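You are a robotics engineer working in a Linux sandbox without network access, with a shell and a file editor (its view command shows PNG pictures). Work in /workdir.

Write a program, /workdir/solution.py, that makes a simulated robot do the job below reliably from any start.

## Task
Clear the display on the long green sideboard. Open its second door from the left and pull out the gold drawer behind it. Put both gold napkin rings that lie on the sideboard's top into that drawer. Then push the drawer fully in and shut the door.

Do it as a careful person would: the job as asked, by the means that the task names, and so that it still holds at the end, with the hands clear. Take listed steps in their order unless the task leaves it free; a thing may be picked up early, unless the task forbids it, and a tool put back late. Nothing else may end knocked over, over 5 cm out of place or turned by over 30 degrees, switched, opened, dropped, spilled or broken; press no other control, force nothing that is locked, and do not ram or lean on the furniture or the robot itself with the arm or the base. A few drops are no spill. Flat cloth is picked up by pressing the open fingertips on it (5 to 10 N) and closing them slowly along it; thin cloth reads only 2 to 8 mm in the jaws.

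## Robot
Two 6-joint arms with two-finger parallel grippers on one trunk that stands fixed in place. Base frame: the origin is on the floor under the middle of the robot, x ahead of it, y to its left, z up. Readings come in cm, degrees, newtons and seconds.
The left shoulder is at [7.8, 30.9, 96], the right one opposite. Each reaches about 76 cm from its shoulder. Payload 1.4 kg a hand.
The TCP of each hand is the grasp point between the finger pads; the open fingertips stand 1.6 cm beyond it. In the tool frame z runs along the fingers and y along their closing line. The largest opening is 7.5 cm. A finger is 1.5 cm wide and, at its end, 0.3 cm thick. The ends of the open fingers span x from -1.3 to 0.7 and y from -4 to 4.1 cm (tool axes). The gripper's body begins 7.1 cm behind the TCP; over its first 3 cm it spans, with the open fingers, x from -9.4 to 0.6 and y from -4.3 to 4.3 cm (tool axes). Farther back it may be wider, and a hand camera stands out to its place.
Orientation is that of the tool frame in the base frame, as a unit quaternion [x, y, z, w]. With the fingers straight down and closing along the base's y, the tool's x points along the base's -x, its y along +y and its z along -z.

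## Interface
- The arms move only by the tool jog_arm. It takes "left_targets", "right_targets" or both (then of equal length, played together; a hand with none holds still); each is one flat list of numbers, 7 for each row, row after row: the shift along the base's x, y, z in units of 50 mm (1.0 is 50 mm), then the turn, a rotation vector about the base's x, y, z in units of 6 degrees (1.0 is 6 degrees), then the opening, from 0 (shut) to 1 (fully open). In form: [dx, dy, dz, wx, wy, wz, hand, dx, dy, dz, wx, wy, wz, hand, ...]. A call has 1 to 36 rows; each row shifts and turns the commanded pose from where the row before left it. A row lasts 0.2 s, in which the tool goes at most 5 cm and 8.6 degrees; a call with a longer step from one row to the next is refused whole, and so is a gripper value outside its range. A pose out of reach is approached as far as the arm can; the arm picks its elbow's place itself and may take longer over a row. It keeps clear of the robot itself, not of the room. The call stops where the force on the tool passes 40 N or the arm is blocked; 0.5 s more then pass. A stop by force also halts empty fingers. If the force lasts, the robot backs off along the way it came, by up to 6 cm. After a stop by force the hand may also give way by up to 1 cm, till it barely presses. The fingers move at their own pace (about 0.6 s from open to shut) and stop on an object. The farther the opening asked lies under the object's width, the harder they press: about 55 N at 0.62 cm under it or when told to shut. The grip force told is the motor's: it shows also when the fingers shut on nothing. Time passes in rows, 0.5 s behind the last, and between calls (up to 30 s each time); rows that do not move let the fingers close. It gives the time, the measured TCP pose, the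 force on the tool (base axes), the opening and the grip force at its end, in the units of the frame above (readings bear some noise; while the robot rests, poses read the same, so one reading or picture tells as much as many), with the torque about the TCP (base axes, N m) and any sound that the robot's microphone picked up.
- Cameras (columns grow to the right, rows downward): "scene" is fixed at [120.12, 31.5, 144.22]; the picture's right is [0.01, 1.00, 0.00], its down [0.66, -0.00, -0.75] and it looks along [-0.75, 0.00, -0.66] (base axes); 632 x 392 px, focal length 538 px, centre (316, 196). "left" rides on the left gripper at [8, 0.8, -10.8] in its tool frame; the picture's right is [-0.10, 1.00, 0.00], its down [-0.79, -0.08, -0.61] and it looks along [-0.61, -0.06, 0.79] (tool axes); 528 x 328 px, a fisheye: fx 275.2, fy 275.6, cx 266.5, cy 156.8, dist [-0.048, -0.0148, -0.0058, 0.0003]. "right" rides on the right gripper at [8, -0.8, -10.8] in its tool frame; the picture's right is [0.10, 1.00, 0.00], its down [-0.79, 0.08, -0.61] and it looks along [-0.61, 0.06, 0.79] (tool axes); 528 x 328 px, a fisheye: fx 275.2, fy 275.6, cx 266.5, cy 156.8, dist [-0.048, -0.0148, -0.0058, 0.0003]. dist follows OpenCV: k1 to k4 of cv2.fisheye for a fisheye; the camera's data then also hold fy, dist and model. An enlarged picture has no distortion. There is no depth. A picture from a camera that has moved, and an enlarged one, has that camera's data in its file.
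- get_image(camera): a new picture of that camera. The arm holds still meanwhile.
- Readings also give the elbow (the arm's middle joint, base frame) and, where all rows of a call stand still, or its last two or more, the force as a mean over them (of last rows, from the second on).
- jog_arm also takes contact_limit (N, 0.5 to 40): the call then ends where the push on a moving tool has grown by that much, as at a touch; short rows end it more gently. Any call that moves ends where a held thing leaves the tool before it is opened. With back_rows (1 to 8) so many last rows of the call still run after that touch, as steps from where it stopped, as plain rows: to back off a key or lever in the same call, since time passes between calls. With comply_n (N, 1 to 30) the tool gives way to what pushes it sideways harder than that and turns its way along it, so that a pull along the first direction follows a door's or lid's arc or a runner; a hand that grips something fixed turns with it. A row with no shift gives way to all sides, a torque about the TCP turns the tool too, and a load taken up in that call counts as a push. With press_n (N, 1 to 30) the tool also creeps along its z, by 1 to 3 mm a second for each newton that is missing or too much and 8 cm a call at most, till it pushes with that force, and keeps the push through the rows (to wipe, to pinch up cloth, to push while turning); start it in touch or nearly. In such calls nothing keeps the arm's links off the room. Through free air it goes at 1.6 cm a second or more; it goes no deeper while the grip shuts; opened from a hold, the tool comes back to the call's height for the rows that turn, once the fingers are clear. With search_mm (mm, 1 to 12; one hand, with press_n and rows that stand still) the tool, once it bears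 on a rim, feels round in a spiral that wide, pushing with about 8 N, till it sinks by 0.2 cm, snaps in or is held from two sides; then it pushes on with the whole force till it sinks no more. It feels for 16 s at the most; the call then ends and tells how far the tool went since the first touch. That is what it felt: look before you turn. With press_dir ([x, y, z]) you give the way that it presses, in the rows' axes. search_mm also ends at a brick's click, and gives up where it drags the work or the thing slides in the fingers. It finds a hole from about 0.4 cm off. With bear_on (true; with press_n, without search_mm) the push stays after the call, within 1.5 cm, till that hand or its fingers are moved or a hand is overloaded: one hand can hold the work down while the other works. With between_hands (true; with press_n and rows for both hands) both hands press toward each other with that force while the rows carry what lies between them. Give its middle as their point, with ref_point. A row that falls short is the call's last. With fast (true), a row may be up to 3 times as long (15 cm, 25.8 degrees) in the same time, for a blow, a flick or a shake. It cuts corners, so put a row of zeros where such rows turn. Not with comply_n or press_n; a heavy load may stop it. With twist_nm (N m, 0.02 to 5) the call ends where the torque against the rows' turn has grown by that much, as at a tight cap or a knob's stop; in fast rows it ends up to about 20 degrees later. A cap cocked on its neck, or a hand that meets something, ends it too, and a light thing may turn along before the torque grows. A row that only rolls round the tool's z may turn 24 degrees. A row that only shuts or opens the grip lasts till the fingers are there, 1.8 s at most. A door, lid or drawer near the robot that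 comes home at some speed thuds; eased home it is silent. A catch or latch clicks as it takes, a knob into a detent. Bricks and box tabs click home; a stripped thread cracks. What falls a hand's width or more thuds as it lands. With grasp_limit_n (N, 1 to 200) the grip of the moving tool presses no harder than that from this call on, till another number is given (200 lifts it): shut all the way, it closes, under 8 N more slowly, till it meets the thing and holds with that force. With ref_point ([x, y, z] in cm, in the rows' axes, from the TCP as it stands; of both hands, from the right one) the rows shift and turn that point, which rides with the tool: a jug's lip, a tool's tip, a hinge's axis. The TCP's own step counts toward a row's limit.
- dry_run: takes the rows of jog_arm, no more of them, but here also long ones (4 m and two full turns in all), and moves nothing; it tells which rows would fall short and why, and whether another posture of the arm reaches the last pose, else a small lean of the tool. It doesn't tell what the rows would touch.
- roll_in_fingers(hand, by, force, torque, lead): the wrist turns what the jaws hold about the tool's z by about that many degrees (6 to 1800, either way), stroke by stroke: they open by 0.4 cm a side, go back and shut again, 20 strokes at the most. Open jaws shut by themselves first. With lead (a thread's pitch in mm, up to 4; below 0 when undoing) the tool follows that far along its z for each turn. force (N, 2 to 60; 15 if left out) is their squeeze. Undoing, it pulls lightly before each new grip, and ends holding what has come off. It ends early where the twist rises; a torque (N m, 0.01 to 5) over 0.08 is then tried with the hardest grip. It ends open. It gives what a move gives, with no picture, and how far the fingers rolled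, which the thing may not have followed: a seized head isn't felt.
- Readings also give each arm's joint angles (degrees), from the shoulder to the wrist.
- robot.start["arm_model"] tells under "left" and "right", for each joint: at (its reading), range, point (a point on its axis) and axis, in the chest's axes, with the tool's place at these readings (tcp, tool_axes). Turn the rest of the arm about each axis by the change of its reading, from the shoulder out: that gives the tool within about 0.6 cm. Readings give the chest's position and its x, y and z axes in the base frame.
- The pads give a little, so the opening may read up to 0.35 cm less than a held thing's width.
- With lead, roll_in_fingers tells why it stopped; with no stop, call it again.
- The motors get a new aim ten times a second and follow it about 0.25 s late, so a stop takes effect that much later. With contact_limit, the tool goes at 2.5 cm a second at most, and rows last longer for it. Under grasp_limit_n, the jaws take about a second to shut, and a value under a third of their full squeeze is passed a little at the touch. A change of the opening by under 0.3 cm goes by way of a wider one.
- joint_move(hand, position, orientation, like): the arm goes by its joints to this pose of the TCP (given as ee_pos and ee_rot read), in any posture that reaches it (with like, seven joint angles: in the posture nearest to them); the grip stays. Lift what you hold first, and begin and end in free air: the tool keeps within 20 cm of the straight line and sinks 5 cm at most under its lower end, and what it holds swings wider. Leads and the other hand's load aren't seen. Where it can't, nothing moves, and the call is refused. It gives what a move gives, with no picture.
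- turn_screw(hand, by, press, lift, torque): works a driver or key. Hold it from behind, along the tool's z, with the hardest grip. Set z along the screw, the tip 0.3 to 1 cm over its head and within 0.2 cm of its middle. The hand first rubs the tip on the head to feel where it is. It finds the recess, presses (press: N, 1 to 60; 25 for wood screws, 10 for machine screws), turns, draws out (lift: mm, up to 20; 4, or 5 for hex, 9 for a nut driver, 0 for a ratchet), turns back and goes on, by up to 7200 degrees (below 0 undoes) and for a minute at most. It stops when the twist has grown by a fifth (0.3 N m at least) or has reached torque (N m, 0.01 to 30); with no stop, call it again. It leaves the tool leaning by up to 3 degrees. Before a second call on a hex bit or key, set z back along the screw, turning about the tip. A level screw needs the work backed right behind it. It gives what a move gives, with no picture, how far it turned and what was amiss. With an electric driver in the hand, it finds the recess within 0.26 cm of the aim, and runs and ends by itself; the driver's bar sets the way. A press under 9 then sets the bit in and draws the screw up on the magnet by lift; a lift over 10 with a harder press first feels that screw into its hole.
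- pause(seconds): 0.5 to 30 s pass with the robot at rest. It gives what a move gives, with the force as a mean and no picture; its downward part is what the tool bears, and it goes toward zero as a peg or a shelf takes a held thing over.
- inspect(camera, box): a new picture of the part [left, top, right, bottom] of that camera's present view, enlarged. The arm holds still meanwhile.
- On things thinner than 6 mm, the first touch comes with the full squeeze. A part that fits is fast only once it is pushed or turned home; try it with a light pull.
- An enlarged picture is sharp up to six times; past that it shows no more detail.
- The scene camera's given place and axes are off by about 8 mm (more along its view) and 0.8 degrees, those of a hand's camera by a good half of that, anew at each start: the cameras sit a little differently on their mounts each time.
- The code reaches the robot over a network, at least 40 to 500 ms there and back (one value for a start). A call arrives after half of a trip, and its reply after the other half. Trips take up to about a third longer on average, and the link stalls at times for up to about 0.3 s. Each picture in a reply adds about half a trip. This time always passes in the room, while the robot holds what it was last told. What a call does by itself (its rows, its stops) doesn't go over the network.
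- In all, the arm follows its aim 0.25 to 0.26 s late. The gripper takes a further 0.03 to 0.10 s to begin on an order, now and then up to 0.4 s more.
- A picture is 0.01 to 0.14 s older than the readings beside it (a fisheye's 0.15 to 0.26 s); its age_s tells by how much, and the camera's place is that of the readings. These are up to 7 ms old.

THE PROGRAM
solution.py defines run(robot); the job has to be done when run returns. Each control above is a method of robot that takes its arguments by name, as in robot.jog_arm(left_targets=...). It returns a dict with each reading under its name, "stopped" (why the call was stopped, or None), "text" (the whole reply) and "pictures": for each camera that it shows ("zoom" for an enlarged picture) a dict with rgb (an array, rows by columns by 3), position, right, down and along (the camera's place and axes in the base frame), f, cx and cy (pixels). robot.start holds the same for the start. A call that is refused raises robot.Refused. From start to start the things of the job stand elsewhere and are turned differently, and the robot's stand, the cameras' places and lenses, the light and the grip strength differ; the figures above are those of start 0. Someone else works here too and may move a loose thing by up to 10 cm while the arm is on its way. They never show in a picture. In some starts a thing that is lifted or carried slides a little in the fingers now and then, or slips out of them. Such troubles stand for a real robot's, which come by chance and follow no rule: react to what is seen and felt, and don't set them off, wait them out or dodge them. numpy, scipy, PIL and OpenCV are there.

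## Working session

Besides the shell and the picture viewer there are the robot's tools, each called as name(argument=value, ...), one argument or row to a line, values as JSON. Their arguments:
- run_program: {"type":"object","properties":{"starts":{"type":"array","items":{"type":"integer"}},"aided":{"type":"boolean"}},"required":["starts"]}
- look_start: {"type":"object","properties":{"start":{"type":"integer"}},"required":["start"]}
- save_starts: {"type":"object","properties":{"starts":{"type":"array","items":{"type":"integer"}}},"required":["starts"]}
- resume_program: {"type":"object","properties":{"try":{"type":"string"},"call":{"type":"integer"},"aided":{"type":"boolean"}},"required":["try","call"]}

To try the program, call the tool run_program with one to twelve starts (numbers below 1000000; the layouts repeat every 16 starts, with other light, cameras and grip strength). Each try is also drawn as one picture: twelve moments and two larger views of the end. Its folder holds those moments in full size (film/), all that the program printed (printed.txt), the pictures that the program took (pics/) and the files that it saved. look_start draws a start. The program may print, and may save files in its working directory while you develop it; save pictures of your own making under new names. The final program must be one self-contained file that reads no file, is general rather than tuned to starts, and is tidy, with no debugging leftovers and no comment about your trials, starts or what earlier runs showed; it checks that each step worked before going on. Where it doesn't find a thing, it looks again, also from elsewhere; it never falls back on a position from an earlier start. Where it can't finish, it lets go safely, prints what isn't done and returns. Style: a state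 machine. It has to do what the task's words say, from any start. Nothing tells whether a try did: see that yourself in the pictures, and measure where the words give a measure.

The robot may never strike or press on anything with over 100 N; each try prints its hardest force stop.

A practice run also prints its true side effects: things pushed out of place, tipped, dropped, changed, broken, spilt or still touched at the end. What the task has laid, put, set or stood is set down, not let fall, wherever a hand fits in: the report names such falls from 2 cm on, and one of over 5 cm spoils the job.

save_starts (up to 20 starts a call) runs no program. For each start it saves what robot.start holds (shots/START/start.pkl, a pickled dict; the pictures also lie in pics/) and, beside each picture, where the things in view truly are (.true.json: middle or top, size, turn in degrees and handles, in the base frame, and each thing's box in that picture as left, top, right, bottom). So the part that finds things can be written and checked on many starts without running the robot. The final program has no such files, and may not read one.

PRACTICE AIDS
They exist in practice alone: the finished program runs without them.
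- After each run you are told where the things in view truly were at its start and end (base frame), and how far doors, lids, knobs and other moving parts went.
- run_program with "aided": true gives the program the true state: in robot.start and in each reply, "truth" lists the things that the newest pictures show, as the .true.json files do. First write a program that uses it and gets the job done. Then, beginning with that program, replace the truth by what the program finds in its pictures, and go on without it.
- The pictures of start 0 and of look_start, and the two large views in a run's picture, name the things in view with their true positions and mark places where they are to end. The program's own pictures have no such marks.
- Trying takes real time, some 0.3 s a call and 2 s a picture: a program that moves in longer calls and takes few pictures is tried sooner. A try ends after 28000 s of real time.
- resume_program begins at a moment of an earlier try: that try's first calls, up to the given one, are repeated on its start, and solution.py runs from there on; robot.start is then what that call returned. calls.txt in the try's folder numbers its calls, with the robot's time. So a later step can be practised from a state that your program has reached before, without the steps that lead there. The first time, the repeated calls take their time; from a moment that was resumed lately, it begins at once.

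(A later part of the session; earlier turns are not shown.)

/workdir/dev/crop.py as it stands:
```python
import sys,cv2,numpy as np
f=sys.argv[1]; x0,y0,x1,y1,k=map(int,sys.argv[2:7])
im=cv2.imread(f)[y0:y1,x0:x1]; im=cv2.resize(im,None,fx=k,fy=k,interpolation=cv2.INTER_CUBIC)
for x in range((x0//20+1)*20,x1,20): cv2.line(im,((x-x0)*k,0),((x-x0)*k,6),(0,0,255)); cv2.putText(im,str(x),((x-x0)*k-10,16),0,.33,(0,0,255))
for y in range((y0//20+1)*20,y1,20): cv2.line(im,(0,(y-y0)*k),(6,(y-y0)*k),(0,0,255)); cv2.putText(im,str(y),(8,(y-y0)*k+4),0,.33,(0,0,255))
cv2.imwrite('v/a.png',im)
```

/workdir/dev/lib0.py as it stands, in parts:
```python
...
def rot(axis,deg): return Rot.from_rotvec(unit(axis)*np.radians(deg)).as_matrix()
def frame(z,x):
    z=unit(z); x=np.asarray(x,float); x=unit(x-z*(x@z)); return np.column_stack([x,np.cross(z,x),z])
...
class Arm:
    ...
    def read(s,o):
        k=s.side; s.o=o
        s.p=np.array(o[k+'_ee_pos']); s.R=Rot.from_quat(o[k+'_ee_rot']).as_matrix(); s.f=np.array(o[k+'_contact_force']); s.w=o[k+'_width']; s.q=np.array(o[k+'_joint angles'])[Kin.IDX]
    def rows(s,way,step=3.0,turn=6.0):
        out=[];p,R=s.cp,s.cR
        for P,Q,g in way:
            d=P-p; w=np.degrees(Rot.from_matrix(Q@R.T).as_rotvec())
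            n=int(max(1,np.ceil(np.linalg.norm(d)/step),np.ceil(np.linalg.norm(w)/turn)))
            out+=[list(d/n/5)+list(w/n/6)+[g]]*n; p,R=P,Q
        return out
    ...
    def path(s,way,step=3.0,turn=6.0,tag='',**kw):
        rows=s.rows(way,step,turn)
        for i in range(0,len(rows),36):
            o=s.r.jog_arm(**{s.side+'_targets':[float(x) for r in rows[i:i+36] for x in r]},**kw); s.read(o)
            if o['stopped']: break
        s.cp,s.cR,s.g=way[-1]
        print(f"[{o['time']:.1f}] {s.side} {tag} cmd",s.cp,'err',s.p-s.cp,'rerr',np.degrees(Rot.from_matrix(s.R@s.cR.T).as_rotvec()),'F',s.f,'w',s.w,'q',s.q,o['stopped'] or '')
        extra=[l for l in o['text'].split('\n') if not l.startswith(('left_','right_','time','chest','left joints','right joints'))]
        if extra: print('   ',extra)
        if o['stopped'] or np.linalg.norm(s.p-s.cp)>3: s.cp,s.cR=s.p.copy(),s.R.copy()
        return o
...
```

View /workdir/v/a.png

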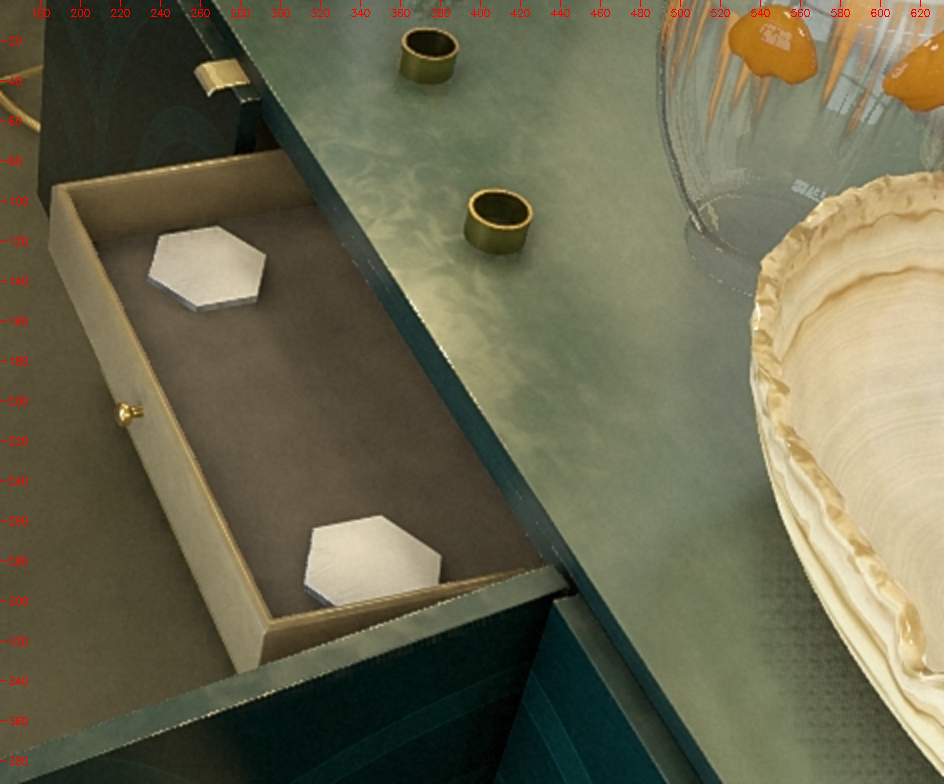

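```bash
cd /workdir; cat > dev/m2.py <<'EOF'
import sys; sys.path.insert(0,'dev')
from lib0 import *
O=np.array([45.6,45.3,0]);B=rot(Z,-45)
c=json.load(open('runs/006_start1/pics/080_zoom.json'))
P0=B.T@(np.array(c['position'])-O); A0=B.T@np.array([c['right'],c['down'],c['along']]).T
K=[((374.5,21.5),(-1.7,16.1,78.5)),((409.5,103.5),(18.4,12,78.5)),((263.5,132.5),(4.8,-3.7,64.8)),((346,282),(36.6,-3.75,64.8)),((222,207),(20.65,-16.35,66.8))]
def cam(x): return P0+x[:3],Rot.from_rotvec(x[3:]).as_matrix()@A0
def proj(x,p):
    P,A=cam(x); v=A.T@(np.array(p)-P); return np.array([c['cx'],c['cy']])+c['f']*v[:2]/v[2]
x=least_squares(lambda x:np.r_[np.concatenate([proj(x,p)-u for u,p in K]),x[:3]/.8,x[3:]/.014],np.zeros(6)); print(x.fun); x=x.x
P,A=cam(x)
def at(px,k,val):
    r=A@np.array([(px[0]-c['cx'])/c['f'],(px[1]-c['cy'])/c['f'],1]); return P+r*(val-P[k])/r[k]
for z in (69,69.5,70,70.5): print(z,[at(p,2,z) for p in [(186,92),(293,314),(294,309),(300,74.5),(430,283.5)]])
print('knob root',at((230.5,205.5),0,20.65),'tip',at((218,208),0,20.65))
n=at((230.5,205.5),0,20.65)[1]
print('front',[at(p,1,n) for p in [(186,92),(293,314),(184.5,124),(277.5,335)]])
print('slab',[at(p,2,76) for p in [(268,0),(521,391)]],[at(p,1,3.2) for p in [(302,75),(432,283)]])
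print('door',[at(p,2,73.9) for p in [(437,282),(444,294),(160,378),(168,391),(446,298),(437,301)]])
print('bowl',[at(p,2,z) for z in (85,90) for p in [(535,160),(541,130),(575,97),(620,335)]], 'vase',at((503,120),2,76))
EOF
python3 dev/m2.py; grep -ho "{'name': '[a-z ]*bowl[^}]*}" runs/*/printed.txt | sort | uniq | head -3; cat shots/*/pics/*.true.json | python3 -c "
import sys,re
print(set(re.findall(r'\"name\": \"([^\"]*)\"',sys.stdin.read())))"
```

```text
[-0.29  0.12  0.04 -0.22  0.34 -0.28  0.72  0.87 -0.94 -0.55  0.62 -0.64  0.56 -0.63  0.27  0.81]
69 [array([ -3.15, -14.45,  69.  ]), array([ 42.7 , -14.42,  69.  ]), array([ 42., -14.,  69.]), array([-2.92,  5.1 , 69.  ]), array([42.4 ,  4.57, 69.  ])]
69.5 [array([ -2.56, -14.65,  69.5 ]), array([ 43.05, -14.62,  69.5 ]), array([ 42.35, -14.2 ,  69.5 ]), array([-2.33,  4.8 , 69.5 ]), array([42.76,  4.27, 69.5 ])]
70 [array([ -1.97, -14.85,  70.  ]), array([ 43.41, -14.82,  70.  ]), array([ 42.71, -14.41,  70.  ]), array([-1.74,  4.5 , 70.  ]), array([43.11,  3.97, 70.  ])]
70.5 [array([ -1.38, -15.05,  70.5 ]), array([ 43.76, -15.02,  70.5 ]), array([ 43.07, -14.61,  70.5 ]), array([-1.15,  4.2 , 70.5 ]), array([43.47,  3.68, 70.5 ])]
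knob root [ 20.65 -14.91  66.64] tip [ 20.65 -16.8   66.6 ]
front [array([ -1.78, -14.91,  70.16]), array([ 43.57, -14.91,  70.23]), array([ -1.73, -14.91,  63.45]), array([ 40.52, -14.91,  62.07])]
slab [array([-15.3,   3.5,  76. ]), array([63.26,  2.74, 76.  ])] [array([ 1.51,  3.2 , 72.6 ]), array([44.36,  3.2 , 71.77])]
door [array([45.88,  2.6 , 73.9 ]), array([47.78,  2.51, 73.9 ]), array([ 50.9 , -34.18,  73.9 ]), array([ 52.73, -33.78,  73.9 ]), array([48.4 ,  2.44, 73.9 ]), array([48.55,  1.17, 73.9 ])]
bowl [array([39.15, 16.99, 85.  ]), array([34.33, 20.9 , 85.  ]), array([29.5 , 29.06, 85.  ]), array([64.62, 10.59, 85.  ]), array([43.6 , 12.67, 90.  ]), array([39.08, 16.34, 90.  ]), array([34.55, 24.  , 90.  ]), array([67.5 ,  6.66, 90.  ])] vase [22.51 25.09 76.  ]
{'tall glass vase', 'napkin ring', 'second sideboard door', 'left lamp price tag', 'left marble lamp', 'small marble obelisk'}
```

```bash
cd /workdir; cat > dev/m3.py <<'EOF'
import sys; sys.path.insert(0,'dev')
from lib0 import *
def at(c,px,k,val):
    r=np.array(c['along'])+np.array(c['right'])*(px[0]-c['cx'])/c['f']+np.array(c['down'])*(px[1]-c['cy'])/c['f']; P=np.array(c['position']); return P+r*(val-P[k])/r[k]
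c=json.load(open('shots/3/pics/000_scene.json'))
for z in (86,87,88,89,90): print(z,[at(c,p,2,z) for p in [(20,235),(172,269),(347,60),(152,205),(200,115),(292,68)]])
print(at(c,(178,306),1,-41))
c=json.load(open('shots/0/pics/000_scene.json'))
for z in (86,88,90): print(z,[at(c,p,2,z) for p in [(366,89),(0,87),(352,38),(20,38),(311,66)]])
print(at(c,(366,111),0,12))
c=json.load(open('shots/6/pics/000_scene.json'))
print([at(c,p,2,88) for p in [(178,86),(157,88),(200,84),(48,260),(380,38)]])
EOF
python3 dev/m3.py; python3 dev/crop.py shots/7/pics/000_scene.png 190 0 400 180 4
```

```text
86 [array([ -5.64, -41.86,  86.  ]), array([ 17.93, -41.75,  86.  ]), array([18.12, 42.33, 86.  ]), array([  7.54, -29.84,  86.  ]), array([-1.1 ,  1.25, 86.  ]), array([ 6.99, 32.59, 86.  ])]
87 [array([ -4.37, -42.85,  87.  ]), array([ 18.67, -42.74,  87.  ]), array([18.86, 39.46, 87.  ]), array([  8.51, -31.09,  87.  ]), array([ 0.08, -0.7 , 87.  ]), array([ 7.98, 29.93, 87.  ])]
88 [array([ -3.09, -43.83,  88.  ]), array([ 19.42, -43.73,  88.  ]), array([19.61, 36.59, 88.  ]), array([  9.49, -32.35,  88.  ]), array([ 1.25, -2.66, 88.  ]), array([ 8.97, 27.27, 88.  ])]
89 [array([ -1.82, -44.82,  89.  ]), array([ 20.17, -44.72,  89.  ]), array([20.35, 33.71, 89.  ]), array([ 10.47, -33.61,  89.  ]), array([ 2.42, -4.61, 89.  ]), array([ 9.96, 24.62, 89.  ])]
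90 [array([ -0.54, -45.81,  90.  ]), array([ 20.91, -45.7 ,  90.  ]), array([21.09, 30.84, 90.  ]), array([ 11.45, -34.86,  90.  ]), array([ 3.6 , -6.56, 90.  ]), array([10.96, 21.96, 90.  ])]
[ 17.2  -41.    78.68]
86 [array([20.85, 42.56, 86.  ]), array([ 19.6 , -34.55,  86.  ]), array([-3.2 , 40.96, 86.  ]), array([ -3.66, -39.75,  86.  ]), array([10.81, 31.01, 86.  ])]
88 [array([24.26, 42.18, 88.  ]), array([ 23.05, -32.28,  88.  ]), array([ 1.03, 40.64, 88.  ]), array([  0.59, -37.3 ,  88.  ]), array([14.57, 31.03, 88.  ])]
90 [array([27.67, 41.8 , 90.  ]), array([ 26.5 , -30.01,  90.  ]), array([ 5.27, 40.31, 90.  ]), array([  4.84, -34.85,  90.  ]), array([18.32, 31.04, 90.  ])]
[12.   43.91 74.91]
[array([-1.28, -2.35, 88.  ]), array([-3.93, -5.38, 88.  ]), array([ 1.55,  0.83, 88.  ]), array([ 20.32, -43.78,  88.  ]), array([18.33, 40.41, 88.  ])]
```

View /workdir/v/a.png

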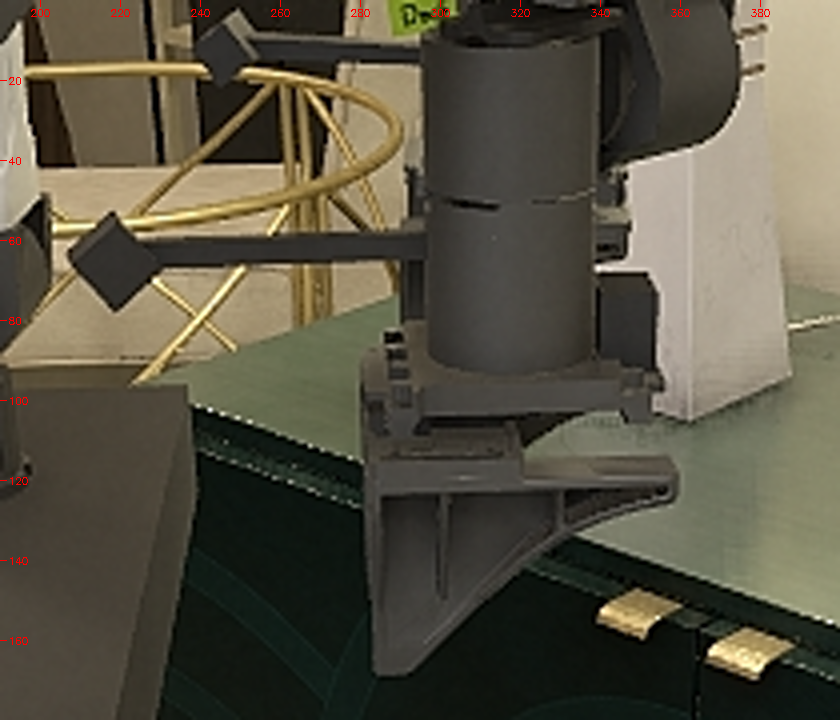

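```bash
mkdir -p /workdir/src; cd /workdir; cat > src/a_head.py <<'EOF'
"""Put the two napkin rings into the drawer behind the sideboard's second door, and shut both.

Lengths are in cm and angles in degrees. The sideboard's frame (u, n, z) has its origin on the
floor under the second door's pull, u along the front toward that door's hinge and n into the
sideboard. The frame, the door's angle, the knob and the loose things are found in pictures;
only the build of the furniture and of the robot is given here.
"""
from collections import Counter

import cv2
import numpy as np
from scipy import ndimage
from scipy.optimize import least_squares
from scipy.spatial.transform import Rotation

UP = np.array([0.0, 0.0, 1.0])

# The sideboard, in its own frame.
TOP_Z, TOP_EDGE_N = 76.0, 3.1
DOOR_TOP_Z, DOOR_FRONT_N, DOOR_BACK_N, DOOR_END_U = 73.9, 1.25, 3.05, -3.55
HINGE = np.array([46.8, 2.0, 0.0])
PULL_WIDTH, PULL_SPACING = 3.5, 7.4
KNOB, KNOB_RADIUS = np.array([20.65, 5.1, 66.8]), 0.9
DRAWER_U, DRAWER_FRONT_N, DRAWER_FLOOR_Z, DRAWER_RIM_Z = (-1.9, 43.3), 6.55, 64.0, 70.1
RING_RADIUS, RING_HEIGHT, RING_COUNT = 2.2, 2.5, 2

# The arms. Joints: heading, shoulder, elbow (0 is straight), wrist pitch, wrist bend, roll.
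SHOULDER_Z, SHOULDER_OUT, UPPER_ARM, FOREARM, WRIST_LINK = 96.0, 2.0, 26.4, 25.23, 7.39
ELBOW_OFFSET = 13.77
WRIST_TO_TCP = np.array([4.4, 0.0, 16.64])
JOINT_LOW = np.array([-148.0, -88.0, 0.0, -88.0, -88.0, -118.0])
JOINT_HIGH = np.array([148.0, 118.0, 161.0, 88.0, 88.0, 118.0])
FULL_OPENING = 7.5


class Trouble(Exception):
    """A step did not work out; the state machine decides whether to try it again."""


# ---------------------------------------------------------------- geometry

def unit(v):
    return v / np.linalg.norm(v, axis=-1, keepdims=True)


def dot(a, b):
    return (a * b).sum(-1)


def vectors(*parts):
    return np.stack(np.broadcast_arrays(*parts), -1).astype(float)


def heading(yaw):
    return vectors(np.cos(np.radians(yaw)), np.sin(np.radians(yaw)), 0.0)


def turned(v, yaw):
    """The vector v turned about the vertical."""
    v = np.asarray(v, float)
    return v[..., :1] * heading(yaw) + v[..., 1:2] * heading(np.add(yaw, 90.0)) + v[..., 2:] * UP


def aim(yaw, tilt):
    """Tool axes with level jaws and the fingers leaning from straight down toward yaw."""
    tilt = np.radians(tilt)
    x = turned(vectors(-np.cos(tilt), 0.0, -np.sin(tilt)), yaw)
    z = turned(vectors(np.sin(tilt), 0.0, -np.cos(tilt)), yaw)
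    return np.stack([x, np.cross(z, x), z], -1)


def grid(*axes):
    """Every combination of the given values, as one flat array for each axis."""
    return [a.ravel().astype(float) for a in np.meshgrid(*axes, indexing="ij")]


def turn_between(start, end):
    return np.degrees(Rotation.from_matrix(end @ start.T).as_rotvec())


class Room:
    """What is known of the furniture and the things on it."""

    def __init__(self):
        self.origin, self.yaw = None, 0.0
        self.door, self.drawer = 0.0, 0.0
        self.knob = KNOB.copy()
        self.rings, self.stowed, self.ornaments = [], [], []

    def point(self, local):
        return self.origin + turned(local, self.yaw)

    def local(self, point):
        return turned(point - self.origin, -self.yaw)

    def on_door(self, local, angle):
        """Where a point of the shut door goes when the door stands at this angle."""
        return self.point(HINGE + turned(np.asarray(local, float) - HINGE, angle))

    def knob_at(self, drawn):
        return self.point(self.knob - vectors(0.0, drawn, 0.0))

    def solids(self):
        """Upright rounded boxes: (name, x, y, yaw, half sizes in x and y, rounding, bottom, top)."""
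        found = [("robot", 6, 0, 0, 12, 42, 0, 78, 86), ("robot", -1, 0, 0, 0, 0, 3.5, 86, 200),
                 ("robot", 6, 0, 0, 0, 0, 8, 0, 78)]
        if self.origin is None:
            return found

        def box(name, u, n, z, rounding=0.0, angle=0.0):
            x, y, _ = self.on_door([np.mean(u), np.mean(n), 0.0], angle)
            found.append((name, x, y, self.yaw + angle, np.ptp(u) / 2, np.ptp(n) / 2, rounding, *z))

        front, face = (DOOR_FRONT_N, DOOR_BACK_N), DRAWER_FRONT_N - self.drawer
        walls = (DRAWER_FLOOR_Z - 0.6, DRAWER_RIM_Z)
        box("top", (-56, 152), (TOP_EDGE_N, 50), (72, TOP_Z))
        box("carcass", (-56, 152), (DRAWER_FRONT_N + 1, 50), (0, 72))
        box("other doors", (-56, DOOR_END_U), front, (22, DOOR_TOP_Z))
        box("other doors", (48, 152), front, (22, DOOR_TOP_Z))
        box("other pull", -PULL_SPACING + np.array([-0.5, 0.5]) * PULL_WIDTH, (-0.5, 2), (73.3, 74.1))
        box("door", (DOOR_END_U, 47.8), front, (22, DOOR_TOP_Z), angle=self.door)
        box("pull", np.array([-0.5, 0.5]) * PULL_WIDTH, (-0.5, 2), (73.3, 74.1), angle=self.door)
        box("drawer", DRAWER_U, (face, face + 1), walls)
        box("drawer", (DRAWER_U[0], DRAWER_U[0] + 1), (face, 9), walls)
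        box("drawer", (DRAWER_U[1] - 1, DRAWER_U[1]), (face, 9), walls)
        box("drawer floor", DRAWER_U, (face, 9), (walls[0], DRAWER_FLOOR_Z))
        box("knob", [self.knob[0]], (face - 1, face), self.knob[2] + np.array([-1, 1]), KNOB_RADIUS)
        box("lamp", (-32, -19), (20.5, 33), (TOP_Z, 160))
        box("lamp", [-25.5], [27], (130, 160), 19)
        box("vase", [25], [30], (TOP_Z, 120), 12.5)
        box("bowl", (50, 85), [27], (TOP_Z + 6, 90), 17)
        box("bowl", (54, 81), [27], (TOP_Z, 90), 14)
        for ring in self.rings + self.stowed:
            found.append(("ring", *ring[:2], 0, 0, 0, RING_RADIUS, ring[2] - 1.25, ring[2] + 1.25))
        for x, y, _ in self.ornaments:
            found.append(("ornament", x, y, self.yaw, 2.3, 2.3, 0.3, TOP_Z, TOP_Z + 2.5))
            found.append(("ornament", x, y, 0, 0, 0, 2.3, TOP_Z, TOP_Z + 9))
        return found


def distances(points, solids):
    """The signed distance from each point to each solid."""
    x, y, yaw, half_x, half_y, rounding, bottom, top = np.array([s[1:] for s in solids], np.float32).T
    points = points.astype(np.float32)
    dx, dy, z = points[..., :1] - x, points[..., 1:2] - y, points[..., 2:]
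    cos, sin = np.cos(np.radians(yaw)), np.sin(np.radians(yaw))

    def combine(a, b):
        outside = np.sqrt(np.maximum(a, 0) ** 2 + np.maximum(b, 0) ** 2)
        return outside + np.minimum(np.maximum(a, b), 0)

    level = combine(np.abs(dx * cos + dy * sin) - half_x, np.abs(dy * cos - dx * sin) - half_y)
    return combine(level - rounding, np.maximum(bottom - z, z - top))


def finger_spheres(opening):
    """Spheres (x, y, z, radius) in the tool frame that fill both fingers."""
    z = np.array([1.3, 0.4, -0.6, -1.7, -2.9, -4.2, -5.6, -7.0])
    radius = np.interp(z, [-7.0, 1.3], [1.4, 0.3])
    back = np.interp(z, [-7.0, -5.6, -4.2, 1.3], [-9.4, -7.6, -5.6, -1.3])
    return np.concatenate([vectors(x, side * (opening / 2 + radius), z, radius)
                           for side in (-1, 1) for x in (0.7 - radius, back + radius)])


def hand_spheres(opening, side):
    body = [(x, y, -8.8, 2.0) for x in (-1.4, -7.4) for y in (-2.6, 2.6)]
    motors = [(-4.4, 0.0, -12.0, 3.2), (-4.4, 0.0, -16.6, 3.5)]
    camera = [(8.8, 0.8 * side, -11.8, 1.8), (5.6, 0.8 * side, -12.0, 0.9), (2.4, 0.8 * side, -12.0, 0.9)]
    return np.concatenate([finger_spheres(opening), body, motors, camera])
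EOF
cat > src/b_arm.py <<'EOF'


# ---------------------------------------------------------------- arms

class Arm:
    """One arm: its kinematics, the planning of its moves and the calls that carry them out."""

    def __init__(self, robot, room, name):
        self.robot, self.room, self.name = robot, room, name
        self.side = 1 if name == "left" else -1
        self.foot = np.array([6.0, 30.0 * self.side, SHOULDER_Z])
        self.other, self.parked = None, False
        self.random = np.random.default_rng(0)
        self.read(robot.start)
        self.opening = self.width
        self.forget_command()

    # kinematics

    def solve(self, position, axes):
        """Joint angles for tool poses; the elbow's is negative where a pose is out of reach."""
        wrist = position - axes @ WRIST_TO_TCP - self.foot
        yaw = np.degrees(np.arctan2(wrist[..., 1], wrist[..., 0]))
        out, across = heading(yaw), heading(yaw + 90)
        x, z = axes[..., 0], axes[..., 2]
        bend = np.clip(dot(z, across), -0.9999, 0.9999)
        link = unit(z - bend[..., None] * across + 1e-9)
        level_x = np.cross(across, link)
        roll = np.degrees(np.arctan2(dot(x, np.cross(z, level_x)), dot(x, level_x)))
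        joint = wrist - WRIST_LINK * link
        reach, rise = dot(joint, out) - SHOULDER_OUT, joint[..., 2]
        cos = (reach ** 2 + rise ** 2 - UPPER_ARM ** 2 - FOREARM ** 2) / (2 * UPPER_ARM * FOREARM)
        elbow = np.arccos(np.clip(cos, -1, 1))
        shoulder = np.degrees(np.arctan2(reach, rise) - np.arctan2(
            FOREARM * np.sin(elbow), UPPER_ARM + FOREARM * np.cos(elbow)))
        elbow = np.degrees(elbow) - 100 * np.maximum(cos - 1, 0)
        pitch = np.degrees(np.arctan2(dot(link, out), link[..., 2])) % 360
        return vectors(yaw, shoulder, elbow, pitch - shoulder - elbow - ELBOW_OFFSET,
                       np.degrees(np.arcsin(bend)), roll)

    def place(self, joints):
        """The tool's position and axes, and spheres that fill the arm's links."""
        yaw, shoulder, elbow, pitch, bend, roll = np.moveaxis(joints, -1, 0)
        out, across = heading(yaw), heading(yaw + 90)

        def mix(a, b, angle):
            angle = np.radians(angle)[..., None]
            return a * np.cos(angle) + b * np.sin(angle)

        start = self.foot + SHOULDER_OUT * out
        middle = start + UPPER_ARM * mix(UP, out, shoulder)
        end = middle + FOREARM * mix(UP, out, shoulder + elbow)
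        link = mix(UP, out, shoulder + elbow + pitch + ELBOW_OFFSET)
        wrist, level_x, z = end + WRIST_LINK * link, np.cross(across, link), mix(link, across, bend)
        x = mix(level_x, np.cross(z, level_x), roll)
        axes = np.stack([x, np.cross(z, x), z], -1)
        links = [start + (middle - start) * t for t in (0.5, 0.75, 1.0)]
        links += [middle + (end - middle) * t for t in (0.25, 0.5, 0.75, 1.0)] + [wrist - 4 * level_x]
        return wrist + axes @ WRIST_TO_TCP, axes, np.stack(links, -2)

    def spheres(self, joints, opening):
        position, axes, links = self.place(joints)
        hand = hand_spheres(opening, self.side)
        centres = position[..., None, :] + hand[:, :3] @ np.swapaxes(axes, -1, -2)
        return np.concatenate([centres, links], -2), np.r_[hand[:, 3], np.full(links.shape[-2], 3.8)]

    @property
    def joints(self):
        return self.solve(self.position, self.axes)

    # planning

    def clearance(self, joints, opening, touch=()):
        """The least gap to anything; the fingers' front half may meet what touch names."""
        centres, radii = self.spheres(joints, opening)
        others = zip(*(part[-13:] for part in self.other.spheres(self.other.joints, self.other.opening)))
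        solids = self.room.solids() + [("arm", x, y, 0, 0, 0, r + 2, z - r - 2, z + r + 2)
                                       for (x, y, z), r in others]
        gaps = distances(centres, solids) - radii[:, None].astype(np.float32)
        front = np.flatnonzero(finger_spheres(opening)[:, 2] > -3.5)
        for k, solid in enumerate(solids):
            if solid[0] in touch:
                gaps[..., front, k] = np.inf
        return gaps.min((-1, -2))

    def strain(self, position, axes, opening, touch=()):
        """A cost for each pose that grows near joint limits and obstacles; inf if it is unusable."""
        joints = self.solve(position, axes)
        margin = np.minimum(joints - JOINT_LOW, JOINT_HIGH - joints)
        usable = (margin > [3, 3, 8, 3, 8, 3]).all(-1)
        cost = np.full(usable.shape, np.inf)
        if usable.any():
            gap = self.clearance(joints[usable], opening, touch)
            limits = (np.maximum([15, 15, 35, 15, 30, 15] - margin[usable], 0) ** 2).sum(-1) / 150
            cost[usable] = np.where(gap > 0.2, limits + np.maximum(3.0 - gap, 0) ** 2, np.inf)
        return cost

    def route(self, goal, opening):
        """A smooth way through free air to these joint angles, as tool poses."""
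        start = self.joints
        t = np.linspace(0, 1, 33)
        line = start + t[:, None] * (goal - start)
        waves = np.sin(np.pi * t[:, None] * [1, 2, 3])
        ends = self.clearance(line[[0, -1]], opening)
        wanted = np.minimum(5.0, np.minimum(ends[0] + 25 * t, ends[1] + 25 * (1 - t)))

        def judge(bows):
            ways = line + waves @ bows
            gaps = self.clearance(ways, opening)
            beyond = np.maximum(np.maximum(JOINT_LOW + 5 - ways, ways - JOINT_HIGH + 5), 0)
            length = np.linalg.norm(np.diff(ways, axis=1) * [1, 1, 1, 0.5, 0.5, 0.3], axis=-1).sum(1)
            lack = np.maximum(wanted - gaps, 0)
            return length + 6 * (lack ** 2).sum(1) + 3 * beyond.sum((1, 2)), lack.max(1), gaps.min(1)

        bow = np.zeros((3, 6))
        _, lack, gap = (value[0] for value in judge(bow[None]))
        for spread in (20, 20, 14, 14, 10, 10, 7, 7, 5, 5, 3, 3):
            if lack < 0.5:
                break
            bows = bow + self.random.normal(size=(40, 3, 6)) * spread * [[1.0], [0.5], [0.3]]
            bows[0] = bow
            cost, lacks, gaps = judge(bows)
            bow, lack, gap = (value[cost.argmin()] for value in (bows, lacks, gaps))
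        if gap < min(1.0, ends.min() - 0.5):
            raise Trouble(f"the {self.name} arm has no free way")
        return self.place(line + waves @ bow)[:2]

    # moving

    def read(self, reply):
        self.position = np.array(reply[self.name + "_ee_pos"], float)
        self.axes = Rotation.from_quat(reply[self.name + "_ee_rot"]).as_matrix()
        self.force = np.array(reply[self.name + "_contact_force"], float)
        self.width = reply[self.name + "_width"]

    def forget_command(self):
        self.command, self.command_axes = self.position.copy(), self.axes.copy()
        self.trim = np.zeros(3)

    def send(self, rows, **options):
        """Play rows of (shift, turn); gives the reason if the robot stopped them."""
        for first in range(0, len(rows), 36):
            part = rows[first:first + 36]
            flat = [float(v) for shift, turn in part
                    for v in (*shift / 5, *turn / 6, min(self.opening / FULL_OPENING, 1.0))]
            reply = self.robot.jog_arm(**{self.name + "_targets": flat}, **options)
            self.read(reply)
            self.other.read(reply)
            for shift, turn in part:
                self.command = self.command + shift
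                self.command_axes = Rotation.from_rotvec(np.radians(turn)).as_matrix() @ self.command_axes
            astray = np.linalg.norm(self.position - self.command) > 5
            if reply["stopped"] or astray or "now the measured" in reply["text"]:
                self.forget_command()
                return reply["stopped"] or "fell short"
        return None

    def follow(self, positions, axes, speed=12.0, **options):
        """Take the tool through these poses at so many cm a second."""
        positions = np.vstack([self.command, np.reshape(positions, (-1, 3)) + self.trim])
        turns = Rotation.from_matrix(np.concatenate(
            [self.command_axes[None], np.broadcast_to(axes, (len(positions) - 1, 3, 3))]))
        swings = (turns[1:] * turns[:-1].inv()).as_rotvec()
        need = np.maximum(np.linalg.norm(np.diff(positions, axis=0), axis=1) / (0.2 * speed),
                          np.degrees(np.linalg.norm(swings, axis=1)) / min(7.0, 2.0 + 0.4 * speed))
        clock = np.r_[0.0, np.cumsum(need + 1e-6)]
        at = np.interp(np.linspace(0, clock[-1], int(np.ceil(clock[-1])) + 1), clock, np.arange(len(clock)))
        leg = np.minimum(at.astype(int), len(swings) - 1)
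        share = (at - leg)[:, None]
        places = positions[leg] + share * (positions[leg + 1] - positions[leg])
        poses = Rotation.from_rotvec(share * swings[leg]) * turns[leg]
        self.parked = False
        return self.send(list(zip(np.diff(places, axis=0),
                                  np.degrees((poses[1:] * poses[:-1].inv()).as_rotvec()))), **options)

    def move(self, positions, axes=None, speed=12.0, **options):
        """Like follow, for a move on which nothing should be met."""
        stopped = self.follow(positions, self.command_axes if axes is None else axes, speed, **options)
        if stopped:
            raise Trouble(f"the {self.name} arm was stopped ({stopped})")

    def settle(self, position, within=0.3):
        """Make up for the joints' give until the tool is read at this place."""
        for _ in range(4):
            miss = position - self.position
            if np.linalg.norm(miss) < within:
                break
            self.trim = np.clip(self.command - position + 0.9 * miss, -2.5, 2.5)
            self.move(position, speed=6.0)

    def grip(self, opening):
        self.opening = opening
        self.send([(np.zeros(3), np.zeros(3))] * 3)
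        return self.width

    def travel(self, position, axes, opening):
        """Go through free air to a pose, with the other arm out of the way."""
        self.other.park()
        self.go(self.solve(position, axes), opening)

    def go(self, joints, opening):
        positions, axes = self.route(joints, max(opening, self.opening))
        self.opening = opening
        fading = np.linspace(1, 0, len(positions))[:, None] * (self.command - self.position)
        self.trim = np.zeros(3)
        self.move((positions + fading)[1:], axes[1:], speed=18.0)

    def park(self, yaw=None):
        """Fold the arm over its own side of the trunk."""
        if not self.parked or yaw is not None:
            yaw = (10.0 if self.side > 0 else -55.0) if yaw is None else yaw
            self.go(np.array([yaw, -10.0, 102.0, 72.0, 0.0, 0.0]), self.opening)
            self.parked = True


def cheapest_chain(costs, joints, stiffness):
    """One option for each step, with the least sum of costs and changes of posture.

    The chain ends early where no option of a step can be used. Gives the options and the sum.
    """
    total, links, kept = None, [], []
    for cost, posture in zip(costs, joints):
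        options = np.argsort(cost)[:400]
        options = options[np.isfinite(cost[options])]
        if not len(options):
            break
        if total is None:
            total = cost[options]
        else:
            change = ((posture[options][:, None] - before[None]) ** 2).sum(-1)
            through = total + np.where(change < 40.0 ** 2, stiffness * change, np.inf)
            if not np.isfinite(through).any():
                break
            links.append(through.argmin(1))
            total = through.min(1) + cost[options]
        kept.append(options)
        before = posture[options]
    if total is None:
        return [], np.inf
    chain = [total.argmin()]
    for link in reversed(links):
        chain.insert(0, link[chain[0]])
    return [options[k] for options, k in zip(kept, chain)], total.min()
EOF
cat > dev/t1.py <<'EOF'
import pickle,time,json,types
src=open('src/a_head.py').read()+open('src/b_arm.py').read(); exec(src)
np.set_printoptions(precision=2, suppress=True, linewidth=160)
for s in (0,3,14):
    st=pickle.load(open(f'shots/{s}/start.pkl','rb')); rb=types.SimpleNamespace(start=st); room=Room()
    L,R=Arm(rb,room,'left'),Arm(rb,room,'right'); L.other,R.other=R,L
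    for a in (L,R):
        p,ax,links=a.place(a.joints)
        print(a.joints,st[a.name+'_joint angles'],p-a.position,turn_between(ax,a.axes),links[2],st[a.name+'_elbow'],a.clearance(a.joints,7.5))
q=np.random.default_rng(1).uniform([-60,-10,20,-60,-70,-100],[60,70,120,80,70,100],(5000,6)); p,ax,_=L.place(q); print((np.abs(L.solve(p,ax)-q).max(1)<1e-3).mean())
room.origin=np.array([45.6,45.3,0]); room.yaw=-45
t=time.time(); c=L.strain(p,ax,5); print(time.time()-t,np.isfinite(c).mean())
print(L.place(np.array([10, -10.0, 102.0, 72.0, 0.0, 0.0])))
EOF
python3 dev/t1.py
```

```text
[27.04 16.67 80.46 68.89  0.41 26.69] [-27.1, 16.7, 0.0, 94.2, 68.9, 90.4, -26.8] [ 0.  0. -0.] [-0.  0.  0.] [ 14.53  34.35 121.29] [14.51, 34.41, 121.28] 15.329876
[53.34 34.88 53.65 77.42 -0.37 53.  ] [53.3, 34.9, 0.0, 67.4, 77.4, 90.3, 53.0] [ 0.  0. -0.] [-0.  0. -0.] [ 16.21 -16.29 117.66] [16.19, -16.3, 117.7] 10.753675
[-28.27  11.56  69.39  86.01   0.39 -28.04] [28.3, 11.6, 0.0, 83.1, 86.0, 90.4, 28.0] [ 0. -0. -0.] [0. 0. 0.] [ 12.42  26.55 121.86] [12.39, 26.52, 121.9] 16.83708
[23.38 24.43 69.72 72.    0.47 23.38] [23.4, 24.4, 0.0, 83.5, 71.9, 89.6, 23.4] [ 0.  0. -0.] [-0.  0.  0.] [ 17.86 -24.87 120.04] [17.81, -24.9, 120.01] 17.543055
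[20.41  5.06 85.13 76.32  0.23 20.29] [-20.4, 5.1, 0.0, 98.9, 76.3, 90.2, -20.4] [ 0.  0. -0.] [-0.  0.  0.] [ 10.06  31.51 122.3 ] [10.09, 31.49, 122.29] 15.026539
[-11.01  28.15  65.73  72.7   -0.65 -10.78] [-11.0, 28.1, 0.0, 79.6, 72.6, 90.7, -10.8] [ 0. -0. -0.] [ 0.  0. -0.] [ 20.19 -32.76 119.28] [20.2, -32.7, 119.3] 17.838924
0.9926
0.5475559234619141 0.8446
(array([24.88, 33.33, 96.94]), array([[-0.98, -0.17,  0.04],
       [-0.17,  0.98,  0.01],
       [-0.04,  0.  , -1.  ]]), array([[  5.71,  29.95, 109.  ],
       [  4.58,  29.75, 115.5 ],
       [  3.45,  29.55, 122.  ],
       [  9.66,  30.65, 121.78],
       [ 15.87,  31.74, 121.56],
       [ 22.08,  32.84, 121.34],
       [ 28.29,  33.93, 121.12],
       [ 32.51,  34.67, 113.89]]))
```

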